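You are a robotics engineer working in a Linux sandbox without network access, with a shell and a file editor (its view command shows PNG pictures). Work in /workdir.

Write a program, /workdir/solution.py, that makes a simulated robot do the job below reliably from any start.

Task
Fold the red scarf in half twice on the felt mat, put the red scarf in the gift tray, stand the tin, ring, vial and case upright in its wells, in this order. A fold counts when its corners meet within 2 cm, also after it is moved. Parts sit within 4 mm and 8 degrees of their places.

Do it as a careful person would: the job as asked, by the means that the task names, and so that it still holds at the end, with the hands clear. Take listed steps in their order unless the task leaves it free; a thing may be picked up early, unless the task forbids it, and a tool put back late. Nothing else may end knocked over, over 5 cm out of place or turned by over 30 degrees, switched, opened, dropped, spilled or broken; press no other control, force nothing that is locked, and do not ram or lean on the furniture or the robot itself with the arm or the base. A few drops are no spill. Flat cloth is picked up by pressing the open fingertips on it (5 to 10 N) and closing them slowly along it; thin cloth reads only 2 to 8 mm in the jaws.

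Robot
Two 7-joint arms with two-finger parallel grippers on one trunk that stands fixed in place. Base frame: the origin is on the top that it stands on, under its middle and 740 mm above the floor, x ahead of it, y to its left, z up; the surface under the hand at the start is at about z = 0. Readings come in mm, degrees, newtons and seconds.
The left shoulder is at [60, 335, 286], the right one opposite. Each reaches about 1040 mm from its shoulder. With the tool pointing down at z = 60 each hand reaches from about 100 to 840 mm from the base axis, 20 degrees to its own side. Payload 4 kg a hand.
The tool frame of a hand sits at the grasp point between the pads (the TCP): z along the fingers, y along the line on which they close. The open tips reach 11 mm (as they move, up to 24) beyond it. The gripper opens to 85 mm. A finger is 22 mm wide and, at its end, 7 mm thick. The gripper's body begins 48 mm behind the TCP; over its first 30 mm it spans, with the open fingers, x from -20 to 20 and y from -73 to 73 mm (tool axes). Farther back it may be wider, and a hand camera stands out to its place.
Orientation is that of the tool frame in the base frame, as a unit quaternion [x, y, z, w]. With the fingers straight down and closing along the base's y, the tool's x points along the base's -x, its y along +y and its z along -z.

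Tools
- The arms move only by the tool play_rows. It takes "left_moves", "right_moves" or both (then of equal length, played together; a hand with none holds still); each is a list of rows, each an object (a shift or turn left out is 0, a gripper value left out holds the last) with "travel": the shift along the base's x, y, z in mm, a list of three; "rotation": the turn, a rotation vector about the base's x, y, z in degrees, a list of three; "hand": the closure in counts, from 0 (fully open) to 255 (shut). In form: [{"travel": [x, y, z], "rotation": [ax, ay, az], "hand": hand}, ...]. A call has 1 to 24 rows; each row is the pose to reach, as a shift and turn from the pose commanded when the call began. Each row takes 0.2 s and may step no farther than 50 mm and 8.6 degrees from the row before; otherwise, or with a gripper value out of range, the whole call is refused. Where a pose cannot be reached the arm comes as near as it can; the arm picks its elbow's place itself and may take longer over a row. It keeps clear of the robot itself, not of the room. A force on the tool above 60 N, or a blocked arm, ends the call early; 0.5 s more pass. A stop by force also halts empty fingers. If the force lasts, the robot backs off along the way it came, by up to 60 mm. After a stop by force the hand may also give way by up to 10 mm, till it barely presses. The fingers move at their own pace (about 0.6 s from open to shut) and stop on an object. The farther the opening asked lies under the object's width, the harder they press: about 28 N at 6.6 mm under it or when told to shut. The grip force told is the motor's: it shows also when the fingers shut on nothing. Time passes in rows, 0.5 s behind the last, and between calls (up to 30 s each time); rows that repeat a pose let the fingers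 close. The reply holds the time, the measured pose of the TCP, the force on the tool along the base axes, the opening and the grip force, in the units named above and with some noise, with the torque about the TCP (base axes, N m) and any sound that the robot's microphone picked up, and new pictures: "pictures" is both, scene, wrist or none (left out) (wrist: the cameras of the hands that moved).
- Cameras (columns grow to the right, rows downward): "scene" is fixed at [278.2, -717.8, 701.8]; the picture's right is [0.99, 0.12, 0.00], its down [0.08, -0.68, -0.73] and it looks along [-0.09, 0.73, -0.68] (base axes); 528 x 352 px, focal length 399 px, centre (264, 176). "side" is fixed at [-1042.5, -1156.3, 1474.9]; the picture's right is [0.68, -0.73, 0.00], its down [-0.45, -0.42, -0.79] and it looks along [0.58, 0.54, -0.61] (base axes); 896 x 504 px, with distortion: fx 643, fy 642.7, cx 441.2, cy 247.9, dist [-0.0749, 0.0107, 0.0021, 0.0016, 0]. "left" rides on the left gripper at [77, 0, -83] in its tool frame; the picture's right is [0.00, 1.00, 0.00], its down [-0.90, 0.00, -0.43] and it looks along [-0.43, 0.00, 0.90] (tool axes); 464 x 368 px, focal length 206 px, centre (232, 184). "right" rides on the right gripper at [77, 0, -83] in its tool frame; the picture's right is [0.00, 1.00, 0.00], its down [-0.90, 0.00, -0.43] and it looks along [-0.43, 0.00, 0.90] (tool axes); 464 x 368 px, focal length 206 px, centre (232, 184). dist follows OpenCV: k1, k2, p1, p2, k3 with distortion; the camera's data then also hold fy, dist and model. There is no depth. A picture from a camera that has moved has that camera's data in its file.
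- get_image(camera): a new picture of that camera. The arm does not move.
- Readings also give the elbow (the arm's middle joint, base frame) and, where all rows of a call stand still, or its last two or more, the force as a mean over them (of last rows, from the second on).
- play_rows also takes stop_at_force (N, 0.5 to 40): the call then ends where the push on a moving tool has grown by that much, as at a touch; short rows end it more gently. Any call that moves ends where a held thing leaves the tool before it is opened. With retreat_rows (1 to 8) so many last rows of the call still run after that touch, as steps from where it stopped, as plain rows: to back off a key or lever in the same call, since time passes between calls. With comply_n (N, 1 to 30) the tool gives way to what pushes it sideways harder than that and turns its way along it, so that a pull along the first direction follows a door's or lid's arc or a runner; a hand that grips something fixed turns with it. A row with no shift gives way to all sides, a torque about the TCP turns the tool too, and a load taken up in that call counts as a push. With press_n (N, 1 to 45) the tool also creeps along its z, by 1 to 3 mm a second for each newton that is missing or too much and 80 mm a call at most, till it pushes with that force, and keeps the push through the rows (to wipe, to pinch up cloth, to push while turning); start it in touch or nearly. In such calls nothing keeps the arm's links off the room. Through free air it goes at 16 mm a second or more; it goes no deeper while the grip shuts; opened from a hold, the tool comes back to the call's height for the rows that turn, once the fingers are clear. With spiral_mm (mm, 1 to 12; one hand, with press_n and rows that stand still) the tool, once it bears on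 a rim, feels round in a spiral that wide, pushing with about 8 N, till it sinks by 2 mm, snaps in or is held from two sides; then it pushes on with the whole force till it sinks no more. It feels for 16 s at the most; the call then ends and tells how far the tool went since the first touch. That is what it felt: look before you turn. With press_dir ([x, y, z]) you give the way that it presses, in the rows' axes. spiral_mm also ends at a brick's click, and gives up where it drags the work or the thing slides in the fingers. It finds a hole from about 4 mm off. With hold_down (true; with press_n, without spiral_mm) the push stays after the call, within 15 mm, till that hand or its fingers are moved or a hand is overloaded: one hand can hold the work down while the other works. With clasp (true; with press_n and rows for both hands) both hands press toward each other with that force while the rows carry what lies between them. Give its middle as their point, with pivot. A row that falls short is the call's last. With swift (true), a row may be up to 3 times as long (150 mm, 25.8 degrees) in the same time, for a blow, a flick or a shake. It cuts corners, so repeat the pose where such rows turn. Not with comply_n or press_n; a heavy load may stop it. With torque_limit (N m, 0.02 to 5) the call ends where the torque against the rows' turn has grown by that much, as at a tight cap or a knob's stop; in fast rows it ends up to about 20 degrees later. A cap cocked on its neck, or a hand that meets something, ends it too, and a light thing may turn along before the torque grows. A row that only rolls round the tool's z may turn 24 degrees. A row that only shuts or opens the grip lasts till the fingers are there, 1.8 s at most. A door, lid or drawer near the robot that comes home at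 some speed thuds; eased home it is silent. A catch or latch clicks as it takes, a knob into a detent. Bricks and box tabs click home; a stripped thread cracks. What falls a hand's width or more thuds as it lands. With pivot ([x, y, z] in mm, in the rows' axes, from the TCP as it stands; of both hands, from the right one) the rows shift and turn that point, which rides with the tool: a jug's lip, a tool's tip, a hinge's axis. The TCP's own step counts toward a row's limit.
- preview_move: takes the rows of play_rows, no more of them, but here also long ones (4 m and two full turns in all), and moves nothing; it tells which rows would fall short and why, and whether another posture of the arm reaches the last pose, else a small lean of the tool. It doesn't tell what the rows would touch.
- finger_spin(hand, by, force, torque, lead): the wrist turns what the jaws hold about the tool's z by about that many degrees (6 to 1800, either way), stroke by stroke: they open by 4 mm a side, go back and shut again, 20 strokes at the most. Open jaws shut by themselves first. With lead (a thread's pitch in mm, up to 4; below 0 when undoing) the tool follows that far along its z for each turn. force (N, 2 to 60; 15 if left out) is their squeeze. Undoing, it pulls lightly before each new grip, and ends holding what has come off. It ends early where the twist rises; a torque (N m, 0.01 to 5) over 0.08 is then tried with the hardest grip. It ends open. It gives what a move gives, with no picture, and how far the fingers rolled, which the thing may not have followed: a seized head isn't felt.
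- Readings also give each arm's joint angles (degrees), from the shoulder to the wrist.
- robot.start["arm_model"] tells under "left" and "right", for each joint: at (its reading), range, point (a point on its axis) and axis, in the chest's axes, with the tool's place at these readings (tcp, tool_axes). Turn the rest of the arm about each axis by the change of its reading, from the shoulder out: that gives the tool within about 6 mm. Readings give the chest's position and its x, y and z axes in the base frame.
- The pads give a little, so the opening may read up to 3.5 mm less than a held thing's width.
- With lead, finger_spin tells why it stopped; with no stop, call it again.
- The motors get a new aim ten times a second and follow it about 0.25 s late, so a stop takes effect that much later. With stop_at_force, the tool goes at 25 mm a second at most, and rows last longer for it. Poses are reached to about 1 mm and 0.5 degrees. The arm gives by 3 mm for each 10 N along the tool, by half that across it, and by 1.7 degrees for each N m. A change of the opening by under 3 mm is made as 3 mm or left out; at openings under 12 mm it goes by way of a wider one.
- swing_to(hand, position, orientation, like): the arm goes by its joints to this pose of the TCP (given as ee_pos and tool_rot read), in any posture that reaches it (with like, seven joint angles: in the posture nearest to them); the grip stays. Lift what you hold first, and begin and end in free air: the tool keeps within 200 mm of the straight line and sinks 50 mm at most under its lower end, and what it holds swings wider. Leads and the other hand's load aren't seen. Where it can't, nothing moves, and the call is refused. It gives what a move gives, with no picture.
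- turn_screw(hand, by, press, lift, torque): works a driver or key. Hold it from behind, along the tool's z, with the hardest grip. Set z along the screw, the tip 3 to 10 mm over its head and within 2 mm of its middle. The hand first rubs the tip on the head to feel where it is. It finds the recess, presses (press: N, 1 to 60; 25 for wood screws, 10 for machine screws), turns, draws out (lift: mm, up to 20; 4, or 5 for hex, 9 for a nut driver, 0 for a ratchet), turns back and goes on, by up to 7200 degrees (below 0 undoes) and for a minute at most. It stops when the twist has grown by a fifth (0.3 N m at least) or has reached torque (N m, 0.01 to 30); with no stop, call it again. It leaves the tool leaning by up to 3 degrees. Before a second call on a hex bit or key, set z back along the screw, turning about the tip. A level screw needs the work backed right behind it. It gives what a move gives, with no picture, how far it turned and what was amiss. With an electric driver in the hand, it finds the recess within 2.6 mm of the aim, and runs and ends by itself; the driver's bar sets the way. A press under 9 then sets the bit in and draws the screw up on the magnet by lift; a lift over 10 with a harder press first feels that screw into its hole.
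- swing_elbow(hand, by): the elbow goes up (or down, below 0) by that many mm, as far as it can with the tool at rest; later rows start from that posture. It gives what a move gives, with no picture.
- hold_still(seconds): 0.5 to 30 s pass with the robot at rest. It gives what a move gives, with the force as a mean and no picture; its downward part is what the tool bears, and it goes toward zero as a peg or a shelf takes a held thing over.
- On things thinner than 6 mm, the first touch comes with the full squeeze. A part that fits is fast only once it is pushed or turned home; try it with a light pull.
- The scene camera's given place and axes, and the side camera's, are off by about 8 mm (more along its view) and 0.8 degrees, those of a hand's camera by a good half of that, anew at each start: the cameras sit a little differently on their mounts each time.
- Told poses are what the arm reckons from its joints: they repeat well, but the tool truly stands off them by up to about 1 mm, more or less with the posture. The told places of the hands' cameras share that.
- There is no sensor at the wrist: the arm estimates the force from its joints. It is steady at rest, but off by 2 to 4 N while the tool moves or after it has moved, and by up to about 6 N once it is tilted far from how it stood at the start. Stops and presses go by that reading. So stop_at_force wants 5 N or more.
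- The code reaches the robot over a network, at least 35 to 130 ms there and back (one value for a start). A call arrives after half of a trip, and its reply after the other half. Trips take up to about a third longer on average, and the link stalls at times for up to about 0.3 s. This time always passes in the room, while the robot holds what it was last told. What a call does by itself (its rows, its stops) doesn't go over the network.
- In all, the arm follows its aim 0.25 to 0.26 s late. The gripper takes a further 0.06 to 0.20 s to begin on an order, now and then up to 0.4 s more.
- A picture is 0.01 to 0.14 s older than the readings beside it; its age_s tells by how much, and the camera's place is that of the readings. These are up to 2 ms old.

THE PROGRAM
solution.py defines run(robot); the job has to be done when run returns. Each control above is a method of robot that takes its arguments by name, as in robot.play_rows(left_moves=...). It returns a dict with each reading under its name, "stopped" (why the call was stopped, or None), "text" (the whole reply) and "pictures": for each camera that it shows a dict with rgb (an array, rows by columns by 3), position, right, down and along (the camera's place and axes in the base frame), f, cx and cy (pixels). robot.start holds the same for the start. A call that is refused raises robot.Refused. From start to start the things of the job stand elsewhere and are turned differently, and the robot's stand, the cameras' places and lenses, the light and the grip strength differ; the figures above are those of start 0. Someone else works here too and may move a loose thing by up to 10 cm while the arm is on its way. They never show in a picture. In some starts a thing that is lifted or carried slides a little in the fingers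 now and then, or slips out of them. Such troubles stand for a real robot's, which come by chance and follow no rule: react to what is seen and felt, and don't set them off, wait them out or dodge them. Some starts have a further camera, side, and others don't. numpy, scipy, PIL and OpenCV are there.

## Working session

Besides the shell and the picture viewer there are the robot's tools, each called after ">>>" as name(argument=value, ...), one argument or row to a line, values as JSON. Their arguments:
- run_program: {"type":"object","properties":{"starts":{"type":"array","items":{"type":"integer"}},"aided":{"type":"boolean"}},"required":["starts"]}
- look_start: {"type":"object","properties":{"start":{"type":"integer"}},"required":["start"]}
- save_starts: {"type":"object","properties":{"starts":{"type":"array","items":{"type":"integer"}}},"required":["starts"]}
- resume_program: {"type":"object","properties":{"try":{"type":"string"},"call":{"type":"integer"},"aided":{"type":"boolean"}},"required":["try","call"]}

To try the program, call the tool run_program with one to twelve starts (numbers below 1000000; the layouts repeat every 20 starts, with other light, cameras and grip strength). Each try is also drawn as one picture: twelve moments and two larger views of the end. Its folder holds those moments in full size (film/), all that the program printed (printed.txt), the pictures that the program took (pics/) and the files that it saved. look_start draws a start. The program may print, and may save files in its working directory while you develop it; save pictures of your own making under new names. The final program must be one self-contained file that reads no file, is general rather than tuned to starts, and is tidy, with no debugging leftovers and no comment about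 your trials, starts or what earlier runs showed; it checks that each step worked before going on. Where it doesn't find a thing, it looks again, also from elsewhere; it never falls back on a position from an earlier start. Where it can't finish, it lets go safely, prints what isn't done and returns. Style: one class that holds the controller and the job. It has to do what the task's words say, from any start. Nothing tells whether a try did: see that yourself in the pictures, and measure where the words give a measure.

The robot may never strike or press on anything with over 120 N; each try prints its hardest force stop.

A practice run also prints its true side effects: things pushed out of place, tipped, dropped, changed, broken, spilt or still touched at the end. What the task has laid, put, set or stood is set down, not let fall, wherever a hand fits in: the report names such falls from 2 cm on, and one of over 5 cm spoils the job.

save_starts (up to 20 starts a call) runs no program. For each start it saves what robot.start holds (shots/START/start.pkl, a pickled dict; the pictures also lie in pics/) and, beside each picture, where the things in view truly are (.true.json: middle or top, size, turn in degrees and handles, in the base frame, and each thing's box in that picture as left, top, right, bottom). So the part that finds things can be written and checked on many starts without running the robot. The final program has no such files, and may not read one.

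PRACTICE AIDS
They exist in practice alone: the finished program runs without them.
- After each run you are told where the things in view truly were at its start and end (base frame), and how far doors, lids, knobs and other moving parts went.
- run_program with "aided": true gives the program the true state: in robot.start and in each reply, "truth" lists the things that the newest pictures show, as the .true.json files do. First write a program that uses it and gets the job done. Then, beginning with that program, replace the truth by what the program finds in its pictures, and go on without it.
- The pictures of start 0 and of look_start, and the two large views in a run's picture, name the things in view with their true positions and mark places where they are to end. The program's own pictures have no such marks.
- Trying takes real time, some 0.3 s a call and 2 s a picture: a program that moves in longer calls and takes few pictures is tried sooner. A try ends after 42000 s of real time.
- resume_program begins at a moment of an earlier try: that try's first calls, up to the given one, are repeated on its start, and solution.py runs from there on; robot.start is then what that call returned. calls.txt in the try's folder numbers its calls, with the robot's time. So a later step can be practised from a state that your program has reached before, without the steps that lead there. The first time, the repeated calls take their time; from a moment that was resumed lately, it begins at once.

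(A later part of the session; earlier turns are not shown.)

```bash
cd /workdir; grep "^R " runs/228_start*/log.txt | cut -c1-260
```

```text
runs/228_start469/log.txt:R scarf left [349.7,-96.2,-0.0] mount [-2.0,-2.6,1.4,0.2,-0.0,-0.2]
runs/228_start469/log.txt:R scarf right [349.9,-96.4,0.0] mount [2.0,1.7,-11.4,0.1,0.1,0.3]
runs/228_start469/log.txt:R wells [242.2,-633.7,0.0]
runs/228_start469/log.txt:R plan ring [228,-785] [270,180,0]
runs/228_start469/log.txt:R approach ring seen [1.8,0.1,0.0] 1.0 true [1.6,-0.6,0.0] tilt 0
runs/228_start469/log.txt:R approach ring seen [0.0,0.1,0.0] 1.0 true [-0.2,-0.7,0.0] tilt 0
runs/228_start469/log.txt:R in_hand ring seen [0.0,0.0,0.4] 0.84 true [0.3,-0.7,-0.2] tilt 0
runs/228_start469/log.txt:R toppled ring [230,-785] top 60 rotated 60 {'name': 'wooden scarf ring', 'centre': [221.0, -803.0, 13.0], 'size': [32.0, 32.0, 26.0], 'yaw': -44.0, 'tilt': 0, 'foot_top_z': [0.0, 26.0], 'n': 52}
runs/228_start469/log.txt:R plan ring [230,-785] [270,180,0]
runs/228_start469/log.txt:R approach ring seen [-8.9,-17.0,0.0] 1.0 true [-9.2,-17.7,0.0] tilt 0
runs/228_start469/log.txt:R plan ring [221,-802] [90,180,0]
runs/228_start469/log.txt:R approach ring seen [0.5,-0.0,0.0] 0.96 true [-0.3,-0.7,0.0] tilt 0
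runs/228_start469/log.txt:R approach ring seen [0.3,-0.2,0.0] 1.0 true [-0.8,-0.7,0.0] tilt 0
runs/228_start469/log.txt:R result ring [222,-803] [221.0, -803.0, 13.0] 0
runs/228_start469/log.txt:R plan vial [86,-675] [90,180,0]
runs/228_start469/log.txt:R approach vial seen [0.8,-1.0,0.0] 0.94 true [0.3,-1.9,0.0] tilt 0
runs/228_start469/log.txt:R approach vial seen [-0.0,-0.5,0.0] 0.72 true [-0.6,-0.9,0.0] tilt 0
runs/228_start469/log.txt:R in_hand vial seen [0.0,0.0,-1.0] 0.79 true [-0.2,-0.6,-0.2] tilt 0
runs/228_start469/log.txt:R toppled vial [87,-677] top 140 rotated 60 {'name': 'glitter vial', 'centre': [88.0, -679.0, 12.0], 'size': [23.0, 23.0, 42.0], 'yaw': 50.0, 'tilt': 90, 'foot_top_z': [-5.0, 28.0], 'n': 75}
runs/228_start469/log.txt:R plan vial [87,-677] [90,180,0]
runs/228_start469/log.txt:R approach vial seen [0.8,-1.4,0.0] 0.97 true [1.5,-2.4,-9.0] tilt 90
runs/228_start469/log.txt:R fallen vial [88.5,-677.1,139.6] 0.94 true [88.0, -679.0, 12.0] 50.0 90 top 140
runs/228_start469/log.txt:R turn vial [261,-112,29,-40,0,-30] [556,-67,25,-40,0,50] [0, 0] [0, 0]
runs/228_start469/log.txt:R stood vial True [90.0, -680.0, 21.0] 0
runs/228_start469/log.txt:R plan vial [89,-677] [90,180,0]
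runs/228_start469/log.txt:R approach vial seen [2.3,-1.8,0.0] 0.64 true [1.5,-2.9,0.0] tilt 0
runs/228_start469/log.txt:R approach vial seen [-0.1,-0.3,0.0] 0.7 true [-0.8,-1.0,0.0] tilt 0
runs/228_start469/log.txt:R result vial [91,-679] [90.0, -680.0, 21.0] 0
runs/228_start472/log.txt:R scarf left [350.0,2.4,-0.0] mount [-1.6,-2.5,-1.4,0.1,-0.2,0.5]
runs/228_start472/log.txt:R scarf right [349.6,2.1,-0.0] mount [-3.9,-0.8,-5.3,-0.2,0.1,0.5]
runs/228_start472/log.txt:R wells [241.7,-534.7,-0.1]
runs/228_start472/log.txt:R plan ring [368,-691] [270,180,0]
runs/228_start472/log.txt:R approach ring seen [0.3,0.2,0.0] 0.99 true [0.8,0.7,0.0] tilt 0
runs/228_start472/log.txt:R approach ring seen [0.0,0.2,0.0] 1.0 true [0.5,0.5,0.0] tilt 0
runs/228_start472/log.txt:R in_hand ring seen [0.0,0.0,-0.4] 0.76 true [0.2,0.6,0.1] tilt 0
runs/228_start472/log.txt:R toppled ring [369,-690] top 220 rotated 60 {'name': 'wooden scarf ring', 'centre': [366.0, -694.0, 16.0], 'size': [32.0, 32.0, 26.0], 'yaw': -50.0, 'tilt': 90, 'foot_top_z': [-6.0, 38.0], 'n': 49}
runs/228_start472/log.txt:R plan ring [369,-690] [270,180,0]
runs/228_start472/log.txt:R approach ring seen [-3.5,-4.7,0.0] 0.96 true [-2.5,-3.7,3.0] tilt 90
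runs/228_start472/log.txt:R fallen ring [364.2,-694.4,218.4] 0.85 true [366.0, -694.0, 16.0] -50.0 90 top 220
runs/228_start472/log.txt:R turn ring [498,-69,33,38,0,-30] [506,-31,33,38,0,30] [0, 0] [0, 0]
runs/228_start472/log.txt:R stood ring True [373.0, -685.0, 13.0] 0
runs/228_start472/log.txt:R plan ring [364,-694] [270,180,0]
runs/228_start472/log.txt:R approach ring seen [8.9,9.5,0.0] 1.0 true [8.8,9.4,0.0] tilt 0
runs/228_start472/log.txt:R plan ring [373,-685] [270,180,0]
runs/228_start472/log.txt:R approach ring seen [-0.1,-0.0,0.0] 1.0 true [-0.1,-0.1,0.0] tilt 0
runs/228_start472/log.txt:R approach ring seen [-0.2,0.1,0.0] 0.99 true [-0.1,-0.0,0.0] tilt 0
runs/228_start472/log.txt:R result ring [373,-685] [373.0, -685.0, 13.0] 0
runs/228_start472/log.txt:R plan vial [468,-696] [270,180,0]
runs/228_start472/log.txt:R approach vial seen [-0.1,-0.2,0.0] 0.96 true [0.2,0.6,0.0] tilt 0
runs/228_start472/log.txt:R approach vial seen [0.4,0.2,0.0] 0.81 true [0.2,0.8,0.0] tilt 0
runs/228_start472/log.txt:R in_hand vial seen [0.0,0.0,-0.7] 0.84 true [0.4,0.7,0.2] tilt 0
runs/228_start472/log.txt:R toppled vial [468,-696] top 200 rotated 60 {'name': 'glitter vial', 'centre': [473.0, -696.0, 12.0], 'size': [23.0, 23.0, 42.0], 'yaw': -69.0, 'tilt': 90, 'foot_top_z': [-1.0, 24.0], 'n': 86}
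runs/228_start472/log.txt:R plan vial [468,-696] [270,180,0]
runs/228_start472/log.txt:R approach vial seen [7.2,-10.2,0.0] 0.69 true [4.8,-0.4,-9.0] tilt 90
runs/228_start472/log.txt:R plan vial [475,-706] [270,180,0]
runs/228_start472/log.txt:R approach vial seen [0.1,-1.2,0.0] 0.63 true [-2.3,9.8,-9.0] tilt 90
runs/228_start472/log.txt:R approach vial seen [0.5,3.7,0.0] 0.49 true [-2.4,11.0,-9.0] tilt 90
runs/228_start472/log.txt:R approach vial seen [6.3,8.8,0.0] 0.98 true [-3.0,7.3,-9.0] tilt 90
runs/228_start472/log.txt:R fallen vial [481.8,-693.9,20.6] 0.89 true [473.0, -696.0, 12.0] -69.0 90 top 200
runs/228_start472/log.txt:R turn vial [488,-69,25,201,0,50] [645,-29,29,201,0,-30] [0, 0] [0, 0]
runs/228_start472/log.txt:R stood vial True [477.0, -693.0, 21.0] 0
runs/228_start472/log.txt:R plan vial [482,-694] [270,180,0]
runs/228_start472/log.txt:R approach vial seen [-5.3,-0.1,0.0] 0.97 true [-4.8,0.9,0.0] tilt 0
runs/228_start472/log.txt:R approach vial seen [0.3,0.2,0.0] 0.8 true [0.5,1.0,0.0] tilt 0
runs/228_start472/log.txt:R result vial [477,-694] [477.0, -693.0, 21.0] 0
runs/228_start476/log.txt:R scarf left [400.0,302.9,-0.0] mount [-3.7,-0.8,-3.2,0.2,0.4,-0.2]
runs/228_start476/log.txt:R scarf right [399.6,303.1,0.0] mount [1.2,4.5,6.4,-0.1,-0.1,0.0]
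runs/228_start476/log.txt:R wells [292.1,-234.5,-0.1]
runs/228_start476/log.txt:R plan ring [433,-378] [270,180,0]
runs/228_start476/log.txt:R approach ring seen [0.2,-0.2,0.0] 0.99 true [0.1,0.1,0.0] tilt 0
runs/228_start476/log.txt:R approach ring seen [-0.0,0.1,0.0] 0.99 true [-0.1,0.3,0.0] tilt 0
runs/228_start476/log.txt:R in_hand ring seen [0.0,0.0,0.5] 0.86 true [-0.4,-0.3,-0.4] tilt 0
runs/228_start476/log.txt:R toppled ring [433,-378] top 260 rotated 60 {'name': 'wooden scarf ring', 'centre': [430.0, -383.0, 16.0], 'size': [32.0, 32.0, 26.0], 'yaw': -11.0, 'tilt': 90, 'foot_top_z': [-2.0, 34.0], 'n': 47}
runs/228_start476/log.txt:R plan ring [433,-378] [270,180,0]
runs/228_start476/log.txt:R approach ring seen [-3.9,-5.2,0.0] 0.95 true [-3.1,-4.7,3.0] tilt 90
runs/228_start476/log.txt:R fallen ring [428.6,-382.8,79.7] 0.84 true [430.0, -383.0, 16.0] -11.0 90 top 260
runs/228_start476/log.txt:R turn ring [401,-32,33,80,0,-30] [412,15,33,80,0,30] [0, 0] [0, 0]
runs/228_start476/log.txt:R stood ring True [446.0, -476.0, 16.0] 90
runs/228_start476/log.txt:R plan ring [429,-383] [270,180,0]
runs/228_start476/log.txt:R approach ring seen [17.8,-94.3,0.0] 0.99 true [17.4,-93.2,3.0] tilt 90
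runs/228_start476/log.txt:R fallen ring [445.9,-476.2,260.5] 0.94 true [446.0, -476.0, 16.0] -9.0 90 top 260
runs/228_start476/log.txt:R turn ring [472,-41,33,260,0,30] [413,2,33,260,0,-30] [0, 0] [0, 0]
runs/228_start476/log.txt:R stood ring True [446.0, -478.0, 18.0] 150
runs/228_start476/log.txt:R plan ring [446,-476] [270,180,0]
runs/228_start476/log.txt:R approach ring seen [-0.4,16.4,0.0] 0.67 true [0.1,-1.8,5.0] tilt 150
runs/228_start476/log.txt:R fallen ring [443.7,-462.5,228.7] 0.47 true [446.0, -478.0, 18.0] -19.0 150 top 260
runs/228_start476/log.txt:R stood ring False [446.0, -478.0, 18.0] 150
runs/228_start476/log.txt:R fallen ring [231.6,-518.0,89.2] 0.34 true [446.0, -478.0, 18.0] -19.0 150 top 260
runs/228_start476/log.txt:R stood ring False [446.0, -478.0, 18.0] 150
runs/228_start476/log.txt:R fallen ring [236.4,-518.8,89.9] 0.28 true [446.0, -478.0, 18.0] -19.0 150 top 260
runs/228_start476/log.txt:R stood ring False [446.0, -478.0, 18.0] 150
runs/228_start476/log.txt:R fallen ring [431.7,-221.0,179.7] 0.37 true [446.0, -478.0, 18.0] -19.0 150 top 260
runs/228_start476/log.txt:R stood ring False [446.0, -478.0, 18.0] 150
runs/228_start476/log.txt:R plan ring [437,-21] [210,180,0]
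runs/228_start476/log.txt:R approach ring seen [-25.2,5.9,0.0] 0.44 true [8.6,-456.9,5.0] tilt 150
runs/228_start476/log.txt:R fallen ring [239.7,-513.6,180.6] 0.41 true [446.0, -478.0, 18.0] -19.0 150 top 260
runs/228_start476/log.txt:R stood ring False [446.0, -478.0, 18.0] 150
runs/228_start476/log.txt:R fallen ring [425.7,-125.9,366.4] 0.29 true [446.0, -478.0, 18.0] -19.0 150 top 260
runs/228_start476/log.txt:R stood ring False [446.0, -478.0, 18.0] 150
runs/228_start476/log.txt:R fallen ring [431.7,-218.9,-0.9] 0.46 true [446.0, -478.0, 18.0] -19.0 150 top 260
runs/228_start476/log.txt:R stood ring False [446.0, -478.0, 18.0] 150
runs/228_start476/log.txt:R plan ring [537,-279] [270,180,0]
runs/228_start476/log.txt:R approach ring seen [-117.1,14.6,0.0] 0.45 true [-91.5,-198.8,5.0] tilt 150
runs/228_start476/log.txt:R plan ring [435,-267] [195,180,0]
runs/228_start476/log.txt:R approach ring seen [-15.9,115.7,0.0] 0.5 true [11.0,-211.3,5.0] tilt 150
runs/228_start476/log.txt:R fallen ring [424.8,-67.6,270.0] 0.26 true [446.0, -478.0, 18.0] -19.0 150 top 260
runs/228_start476/log.txt:R stood ring False [446.0, -478.0, 18.0] 150
runs/228_start476/log.txt:R plan ring [446,-437] [270,180,0]
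runs/228_start476/log.txt:R approach ring seen [-0.0,-24.9,0.0] 0.95 true [0.4,-40.6,5.0] tilt 150
runs/228_start476/log.txt:R plan ring [446,-462] [270,180,0]
runs/228_start476/log.txt:R approach ring seen [-0.0,-0.2,0.0] 0.96 true [0.4,-15.7,5.0] tilt 150
runs/228_start476/log.txt:R approach ring seen [0.1,-0.1,0.0] 0.97 true [0.4,-15.5,5.0] tilt 150
runs/228_start476/log.txt:R result ring [446,-463] [446.0, -478.0, 18.0] 150
runs/228_start476/log.txt:R plan vial [604,-349] [270,180,6]
runs/228_start476/log.txt:R approach vial seen [0.3,0.9,0.0] 0.92 true [0.7,1.2,0.0] tilt 0
runs/228_start476/log.txt:R approach vial seen [-0.1,-0.1,0.0] 0.76 true [0.4,0.4,0.0] tilt 0
runs/228_start476/log.txt:R in_hand vial seen [0.0,0.0,-0.2] 0.85 true [0.4,0.2,-43.8] tilt 0
runs/228_start476/log.txt:R toppled vial [604,-348] top 240 rotated 60 {'name': 'glitter vial', 'centre': [605.0, -348.0, 21.0], 'size': [23.0, 23.0, 42.0], 'yaw': -138.0, 'tilt': 0, 'foot_top_z': [0.0, 42.0], 'n': 75}
runs/228_start476/log.txt:R plan vial [604,-348] [270,180,6]
runs/228_start476/log.txt:R approach vial seen [4.6,6.2,0.0] 0.8 true [0.5,0.5,0.0] tilt 0
runs/228_start476/log.txt:R fallen vial [611.9,-340.1,54.2] 0.82 true [605.0, -348.0, 21.0] -138.0 0 top 240
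runs/228_start476/log.txt:R turn vial [456,-29,25,234,0,50] [651,10,29,234,0,-30] [0, 0] [0, 0]
runs/228_start476/log.txt:R stood vial True [605.0, -348.0, 21.0] 0
runs/228_start476/log.txt:R plan vial [612,-340] [270,180,6]
runs/228_start476/log.txt:R approach vial seen [-7.7,-7.6,0.0] 0.9 true [-6.9,-7.9,0.0] tilt 0
runs/228_start476/log.txt:R plan vial [604,-348] [270,180,6]
runs/228_start476/log.txt:R approach vial seen [0.3,0.1,0.0] 0.87 true [0.8,-0.3,0.0] tilt 0
runs/228_start476/log.txt:R approach vial seen [-0.3,0.2,0.0] 0.79 true [0.5,-0.4,0.0] tilt 0
runs/228_start476/log.txt:R result vial [604,-347] [605.0, -348.0, 21.0] 0
runs/228_start477/log.txt:R scarf left [399.8,353.4,0.1] mount [-0.8,1.8,2.6,0.3,-0.1,-0.4]
runs/228_start477/log.txt:R scarf right [399.3,352.7,0.0] mount [-0.9,1.4,3.7,0.4,-0.1,-0.2]
runs/228_start477/log.txt:R wells [291.6,-184.9,-0.0]
runs/228_start477/log.txt:R plan ring [107,-187] [270,180,21]
runs/228_start477/log.txt:R approach ring seen [1.4,0.0,0.0] 0.95 true [2.0,-0.1,0.0] tilt 0
runs/228_start477/log.txt:R approach ring seen [0.2,-0.4,0.0] 0.99 true [0.6,-0.1,0.0] tilt 0
runs/228_start477/log.txt:R in_hand ring seen [0.0,0.0,-0.1] 0.88 true [0.6,0.4,0.3] tilt 0
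runs/228_start477/log.txt:R toppled ring [109,-187] top 140 rotated 62 {'name': 'wooden scarf ring', 'centre': [108.0, -1.0, 13.0], 'size': [32.0, 32.0, 26.0], 'yaw': 176.0, 'tilt': 180, 'foot_top_z': [0.0, 26.0], 'n': 46}
runs/228_start477/log.txt:R plan ring [109,-187] [270,180,21]
runs/228_start477/log.txt:R approach ring seen [65.7,17.0,0.0] 0.26 true [-0.6,186.3,0.0] tilt 180
runs/228_start477/log.txt:R fallen ring [109.8,2.0,272.4] 0.51 true [108.0, -1.0, 13.0] 176.0 180 top 140
runs/228_start477/log.txt:R stood ring False [108.0, -1.0, 13.0] 180
runs/228_start477/log.txt:R fallen ring [231.2,-467.7,272.0] 0.31 true [108.0, -1.0, 13.0] 176.0 180 top 140
runs/228_start477/log.txt:R stood ring False [108.0, -1.0, 13.0] 180
runs/228_start477/log.txt:R fallen ring [182.3,-463.7,-1.2] 0.21 true [108.0, -1.0, 13.0] 176.0 180 top 140
runs/228_start477/log.txt:R stood ring False [108.0, -1.0, 13.0] 180
runs/228_start477/log.txt:R fallen ring [198.1,-459.7,270.4] 0.25 true [108.0, -1.0, 13.0] 176.0 180 top 140
runs/228_start477/log.txt:R stood ring False [108.0, -1.0, 13.0] 180
runs/228_start477/log.txt:R fallen ring [240.8,-463.1,360.0] 0.4 true [108.0, -1.0, 13.0] 176.0 180 top 140
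runs/228_start477/log.txt:R stood ring False [108.0, -1.0, 13.0] 180
runs/228_start477/log.txt:R plan ring [413,58] [195,180,0]
runs/228_start477/log.txt:R approach ring seen [28.1,-21.7,0.0] 0.52 true [-304.8,-58.8,0.0] tilt 180
runs/228_start477/log.txt:R fallen ring [195.0,-507.7,155.3] 0.0 true [108.0, -1.0, 13.0] 176.0 180 top 140
runs/228_start477/log.txt:R stood ring False [108.0, -1.0, 13.0] 180
runs/228_start477/log.txt:R fallen ring [184.8,-446.1,59.7] 0.24 true [108.0, -1.0, 13.0] 176.0 180 top 140
runs/228_start477/log.txt:R stood ring False [108.0, -1.0, 13.0] 180
runs/228_start477/log.txt:R plan ring [464,-221] [270,180,0]
runs/228_start477/log.txt:R approach ring seen [-10.4,113.0,0.0] 0.41 true [-355.8,219.7,0.0] tilt 180
runs/228_start477/log.txt:R fallen ring [224.9,-393.3,277.5] 0.25 true [108.0, -1.0, 13.0] 176.0 180 top 140
runs/228_start477/log.txt:R stood ring False [108.0, -1.0, 13.0] 180
runs/228_start477/log.txt:R fallen ring [156.0,-369.8,158.3] 0.0 true [108.0, -1.0, 13.0] 176.0 180 top 140
runs/228_start477/log.txt:R stood ring False [108.0, -1.0, 13.0] 180
runs/228_start477/log.txt:R plan ring [307,-381] [270,180,0]
runs/228_start477/log.txt:R approach ring seen [-69.4,-61.3,0.0] 0.41 true [-198.6,380.1,0.0] tilt 180
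runs/228_start477/log.txt:R fallen ring [441.2,39.4,13.3] 0.28 true [108.0, -1.0, 13.0] 176.0 180 top 140
runs/228_start477/log.txt:R stood ring False [108.0, -1.0, 13.0] 180
runs/228_start477/log.txt:R plan ring [450,33] [270,180,0]
runs/228_start477/log.txt:R approach ring seen [-5.5,12.4,0.0] 0.46 true [-342.1,-34.0,0.0] tilt 180
< truncated lines 169-214 >
...ing [191.8,-462.9,184.9] 0.31 true [191.0, -348.0, 16.0] -30.0 90 top 60
runs/228_start478/log.txt:R stood ring False [191.0, -348.0, 16.0] 90
runs/228_start478/log.txt:R plan ring [143,-443] [120,180,21]
runs/228_start478/log.txt:R approach ring seen [47.0,96.2,0.0] 0.73 true [47.8,94.6,3.0] tilt 90
runs/228_start478/log.txt:R fallen ring [190.8,-348.2,59.0] 0.7 true [191.0, -348.0, 16.0] -30.0 90 top 60
runs/228_start478/log.txt:R turn ring [268,32,32,59,0,35] [264,-37,33,119,0,-30] [0, 0] [0, 0]
runs/228_start478/log.txt:R stood ring True [195.0, -356.0, 13.0] 0
runs/228_start478/log.txt:R plan ring [191,-348] [150,180,24]
runs/228_start478/log.txt:R approach ring seen [4.1,-7.1,0.0] 0.94 true [4.2,-7.8,0.0] tilt 0
runs/228_start478/log.txt:R plan ring [195,-355] [135,180,24]
runs/228_start478/log.txt:R approach ring seen [0.3,-0.1,0.0] 0.94 true [0.1,-0.7,0.0] tilt 0
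runs/228_start478/log.txt:R approach ring seen [0.1,0.1,0.0] 0.99 true [-0.2,-0.6,0.0] tilt 0
runs/228_start478/log.txt:R result ring [195,-355] [195.0, -356.0, 13.0] 0
runs/228_start478/log.txt:R plan vial [449,-349] [270,180,9]
runs/228_start478/log.txt:R approach vial seen [-0.6,0.9,0.0] 0.92 true [-0.3,1.0,0.0] tilt 0
runs/228_start478/log.txt:R approach vial seen [0.4,0.2,0.0] 0.76 true [0.4,0.1,0.0] tilt 0
runs/228_start478/log.txt:R in_hand vial seen [0.0,0.0,0.2] 0.8 true [0.1,0.3,0.5] tilt 0
runs/228_start478/log.txt:R toppled vial [449,-348] top 40 rotated 60 {'name': 'glitter vial', 'centre': [452.0, -352.0, 12.0], 'size': [23.0, 23.0, 42.0], 'yaw': 129.0, 'tilt': 90, 'foot_top_z': [-5.0, 28.0], 'n': 126}
runs/228_start478/log.txt:R plan vial [449,-348] [270,180,9]
runs/228_start478/log.txt:R approach vial seen [1.1,-5.5,0.0] 0.81 true [3.0,-4.1,-9.0] tilt 90
runs/228_start478/log.txt:R fallen vial [451.3,-349.7,40.4] 0.84 true [452.0, -352.0, 12.0] 129.0 90 top 40
runs/228_start478/log.txt:R turn vial [599,14,25,40,0,50] [296,-26,29,40,0,-30] [0, 0] [0, 0]
runs/228_start478/log.txt:R stood vial True [448.0, -356.0, 21.0] 0
runs/228_start478/log.txt:R plan vial [451,-350] [270,180,9]
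runs/228_start478/log.txt:R approach vial seen [-2.9,-5.7,0.0] 0.88 true [-3.3,-6.3,0.0] tilt 0
runs/228_start478/log.txt:R approach vial seen [-0.1,-0.0,0.0] 0.75 true [-0.4,-0.6,0.0] tilt 0
runs/228_start478/log.txt:R result vial [448,-355] [448.0, -356.0, 21.0] 0
runs/228_start480/log.txt:R scarf left [400.1,353.5,0.1] mount [0.9,-0.5,-2.5,-0.0,0.2,0.2]
runs/228_start480/log.txt:R scarf right [399.7,353.3,0.0] mount [-2.2,-2.6,12.2,-0.3,-0.0,-0.1]
runs/228_start480/log.txt:R wells [291.8,-184.3,-0.0]
runs/228_start480/log.txt:R plan ring [185,-309] [195,180,24]
runs/228_start480/log.txt:R approach ring seen [1.7,0.3,0.0] 1.0 true [2.2,0.4,0.0] tilt 0
runs/228_start480/log.txt:R approach ring seen [-0.1,0.2,0.0] 1.0 true [0.5,0.1,0.0] tilt 0
runs/228_start480/log.txt:R in_hand ring seen [0.0,0.0,-0.2] 0.92 true [0.5,0.5,0.5] tilt 0
runs/228_start480/log.txt:R toppled ring [186,-309] top 320 rotated 62 {'name': 'wooden scarf ring', 'centre': [194.0, -301.0, 16.0], 'size': [32.0, 32.0, 26.0], 'yaw': 50.0, 'tilt': 90, 'foot_top_z': [-6.0, 39.0], 'n': 47}
runs/228_start480/log.txt:R plan ring [186,-309] [195,180,24]
runs/228_start480/log.txt:R approach ring seen [7.5,8.2,0.0] 0.8 true [7.5,7.9,3.0] tilt 90
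runs/228_start480/log.txt:R fallen ring [193.7,-301.5,323.1] 0.79 true [194.0, -301.0, 16.0] 50.0 90 top 320
runs/228_start480/log.txt:R turn ring [273,-15,33,143,0,-30] [266,72,30,103,0,45] [0, 0] [0, 0]
runs/228_start480/log.txt:R stood ring True [193.0, -298.0, 13.0] 0
runs/228_start480/log.txt:R plan ring [194,-302] [225,180,24]
runs/228_start480/log.txt:R approach ring seen [-1.2,3.7,0.0] 0.99 true [-0.7,3.5,0.0] tilt 0
runs/228_start480/log.txt:R approach ring seen [0.3,0.1,0.0] 1.0 true [0.5,-0.2,0.0] tilt 0
runs/228_start480/log.txt:R result ring [193,-298] [193.0, -298.0, 13.0] 0
runs/228_start480/log.txt:R plan vial [102,-142] [270,180,12]
runs/228_start480/log.txt:R approach vial seen [-0.8,-0.7,0.0] 0.86 true [-0.9,-0.9,0.0] tilt 0
runs/228_start480/log.txt:R approach vial seen [-0.3,-0.3,0.0] 0.63 true [-0.1,-0.2,0.0] tilt 0
runs/228_start480/log.txt:R in_hand vial seen [0.0,0.0,-0.2] 0.7 true [-0.0,0.7,-0.2] tilt 0
runs/228_start480/log.txt:R toppled vial [101,-143] top 340 rotated 60 {'name': 'glitter vial', 'centre': [103.0, -147.0, 11.0], 'size': [23.0, 23.0, 42.0], 'yaw': 71.0, 'tilt': 90, 'foot_top_z': [-2.0, 25.0], 'n': 81}
runs/228_start480/log.txt:R plan vial [101,-143] [270,180,12]
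runs/228_start480/log.txt:R approach vial seen [-0.0,-12.6,0.0] 0.48 true [2.2,-3.9,-10.0] tilt 90
runs/228_start480/log.txt:R plan vial [101,-156] [270,180,15]
runs/228_start480/log.txt:R approach vial seen [-7.3,9.7,0.0] 0.88 true [2.2,8.7,-10.0] tilt 90
runs/228_start480/log.txt:R fallen vial [93.0,-144.6,169.0] 0.78 true [103.0, -147.0, 11.0] 71.0 90 top 340
runs/228_start480/log.txt:R turn vial [319,25,25,349,0,50] [349,82,29,269,0,-30] [0, 0] [0, 0]
runs/228_start480/log.txt:R stood vial True [104.0, -140.0, 21.0] 0
runs/228_start480/log.txt:R plan vial [93,-145] [270,180,12]
runs/228_start480/log.txt:R approach vial seen [10.4,4.9,0.0] 0.78 true [11.0,4.6,0.0] tilt 0
runs/228_start480/log.txt:R plan vial [103,-140] [270,180,12]
runs/228_start480/log.txt:R approach vial seen [0.3,-0.1,0.0] 0.82 true [0.6,-0.3,0.0] tilt 0
runs/228_start480/log.txt:R approach vial seen [-0.7,0.3,0.0] 0.62 true [0.2,-0.2,0.0] tilt 0
runs/228_start480/log.txt:R result vial [103,-139] [104.0, -140.0, 21.0] 0
runs/228_start482/log.txt:R scarf left [400.1,151.9,0.0] mount [0.9,4.7,-3.3,-0.3,0.3,-0.4]
runs/228_start482/log.txt:R scarf right [401.1,154.3,-0.4] mount [-0.5,3.9,-5.8,0.6,-0.7,0.2]
runs/228_start482/log.txt:R wells [292.9,-384.6,-0.7]
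runs/228_start482/log.txt:R plan ring [162,-540] [90,179,6]
runs/228_start482/log.txt:R approach ring seen [-0.4,-3.2,0.0] 0.89 true [0.3,-1.9,0.0] tilt 0
runs/228_start482/log.txt:R approach ring seen [-0.7,0.5,0.0] 0.97 true [0.7,1.3,0.0] tilt 0
runs/228_start482/log.txt:R in_hand ring seen [0.0,0.0,0.8] 0.72 true [-0.1,0.6,-0.2] tilt 1
runs/228_start482/log.txt:R toppled ring [161,-543] top 40 rotated 62 {'name': 'wooden scarf ring', 'centre': [156.0, -593.0, 16.0], 'size': [32.0, 32.0, 26.0], 'yaw': -21.0, 'tilt': 92, 'foot_top_z': [-7.0, 39.0], 'n': 58}
runs/228_start482/log.txt:R plan ring [161,-543] [105,179,3]
runs/228_start482/log.txt:R approach ring seen [-5.9,-53.4,0.0] 0.77 true [-4.6,-50.2,3.0] tilt 92
runs/228_start482/log.txt:R fallen ring [154.6,-593.6,69.4] 0.81 true [156.0, -593.0, 16.0] -21.0 92 top 40
runs/228_start482/log.txt:R turn ring [395,-83,34,69,0,-25] [260,-20,30,49,0,45] [0, 0] [0, 0]
runs/228_start482/log.txt:R stood ring True [157.0, -590.0, 13.0] 0
runs/228_start482/log.txt:R plan ring [155,-594] [90,179,0]
runs/228_start482/log.txt:R approach ring seen [0.9,1.9,0.0] 0.85 true [2.4,3.6,0.0] tilt 0
runs/228_start482/log.txt:R approach ring seen [-0.5,0.7,0.0] 0.91 true [1.5,1.7,0.0] tilt 0
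runs/228_start482/log.txt:R result ring [155,-591] [157.0, -590.0, 13.0] 0
runs/228_start482/log.txt:R plan vial [372,-504] [270,179,9]
runs/228_start482/log.txt:R approach vial seen [-0.9,1.2,0.0] 0.71 true [-3.2,2.2,0.0] tilt 0
runs/228_start482/log.txt:R approach vial seen [-0.3,-0.3,0.0] 0.68 true [-2.3,1.0,0.0] tilt 0
runs/228_start482/log.txt:R plan vial [371,-503] [270,179,9]
runs/228_start482/log.txt:R approach vial seen [1.1,0.5,0.0] 0.7 true [-0.9,1.4,0.0] tilt 0
runs/228_start482/log.txt:R approach vial seen [-0.3,-0.4,0.0] 0.7 true [-2.1,0.9,0.0] tilt 0
runs/228_start482/log.txt:R result vial [372,-503] [370.0, -502.0, 21.0] 0
runs/228_start483/log.txt:R scarf left [400.8,352.5,0.1] mount [0.9,1.2,-5.7,0.1,-0.4,0.3]
runs/228_start483/log.txt:R scarf right [400.4,353.3,0.0] mount [2.2,3.7,-2.4,0.2,0.1,-0.4]
runs/228_start483/log.txt:R wells [292.8,-184.3,-0.0]
runs/228_start483/log.txt:R plan ring [319,-288] [270,180,0]
runs/228_start483/log.txt:R approach ring seen [4.0,0.3,0.0] 0.96 true [2.6,-0.4,0.0] tilt 0
runs/228_start483/log.txt:R approach ring seen [-0.3,0.2,0.0] 1.0 true [-1.4,-0.7,0.0] tilt 0
runs/228_start483/log.txt:R in_hand ring seen [0.0,0.0,0.5] 0.68 true [0.0,-0.2,0.0] tilt 0
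runs/228_start483/log.txt:R toppled ring [323,-287] top 280 rotated 60 {'name': 'wooden scarf ring', 'centre': [323.0, -292.0, 16.0], 'size': [32.0, 32.0, 26.0], 'yaw': -171.0, 'tilt': 90, 'foot_top_z': [-2.0, 34.0], 'n': 51}
runs/228_start483/log.txt:R plan ring [323,-287] [270,180,0]
runs/228_start483/log.txt:R approach ring seen [0.6,-5.2,0.0] 0.92 true [-0.1,-4.9,3.0] tilt 90
runs/228_start483/log.txt:R fallen ring [322.3,-292.3,101.0] 0.91 true [323.0, -292.0, 16.0] -171.0 90 top 280
runs/228_start483/log.txt:R turn ring [318,-23,33,101,0,-30] [304,41,33,101,0,30] [0, 0] [0, 0]
runs/228_start483/log.txt:R stood ring True [322.0, -288.0, 13.0] 0
runs/228_start483/log.txt:R plan ring [322,-292] [270,180,0]
runs/228_start483/log.txt:R approach ring seen [0.7,5.1,0.0] 0.94 true [-0.3,4.3,0.0] tilt 0
runs/228_start483/log.txt:R approach ring seen [-0.5,-0.4,0.0] 1.0 true [-1.0,-0.8,0.0] tilt 0
runs/228_start483/log.txt:R result ring [322,-288] [322.0, -288.0, 13.0] 0
runs/228_start483/log.txt:R plan vial [377,-273] [270,180,0]
runs/228_start483/log.txt:R approach vial seen [6.1,1.0,0.0] 0.88 true [5.6,0.9,0.0] tilt 0
runs/228_start483/log.txt:R approach vial seen [0.1,0.4,0.0] 0.56 true [-0.6,-0.1,0.0] tilt 0
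runs/228_start483/log.txt:R in_hand vial seen [0.0,0.0,-1.4] 0.59 true [0.9,-0.5,-0.5] tilt 0
runs/228_start483/log.txt:R toppled vial [384,-271] top 240 rotated 60 {'name': 'glitter vial', 'centre': [384.0, -272.0, 12.0], 'size': [23.0, 23.0, 42.0], 'yaw': -30.0, 'tilt': 90, 'foot_top_z': [-4.0, 28.0], 'n': 85}
runs/228_start483/log.txt:R plan vial [384,-271] [270,180,0]
runs/228_start483/log.txt:R approach vial seen [4.6,7.2,0.0] 0.97 true [0.3,-0.6,-9.0] tilt 90
runs/228_start483/log.txt:R fallen vial [389.2,-262.8,55.2] 0.87 true [384.0, -272.0, 12.0] -30.0 90 top 240
runs/228_start483/log.txt:R turn vial [251,-13,30,55,0,-25] [552,30,24,55,0,55] [5, 0] [0, 5]
runs/228_start483/log.txt:R stood vial True [385.0, -270.0, 21.0] 0
runs/228_start483/log.txt:R plan vial [389,-263] [270,180,0]
runs/228_start483/log.txt:R approach vial seen [-3.1,-7.9,0.0] 0.7 true [-4.2,-7.2,0.0] tilt 0
runs/228_start483/log.txt:R plan vial [386,-271] [270,180,0]
runs/228_start483/log.txt:R approach vial seen [-0.4,-0.1,0.0] 0.86 true [-1.1,0.7,0.0] tilt 0
runs/228_start483/log.txt:R approach vial seen [0.2,0.9,0.0] 0.6 true [-0.7,0.8,0.0] tilt 0
runs/228_start483/log.txt:R result vial [386,-270] [385.0, -270.0, 21.0] 0
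```

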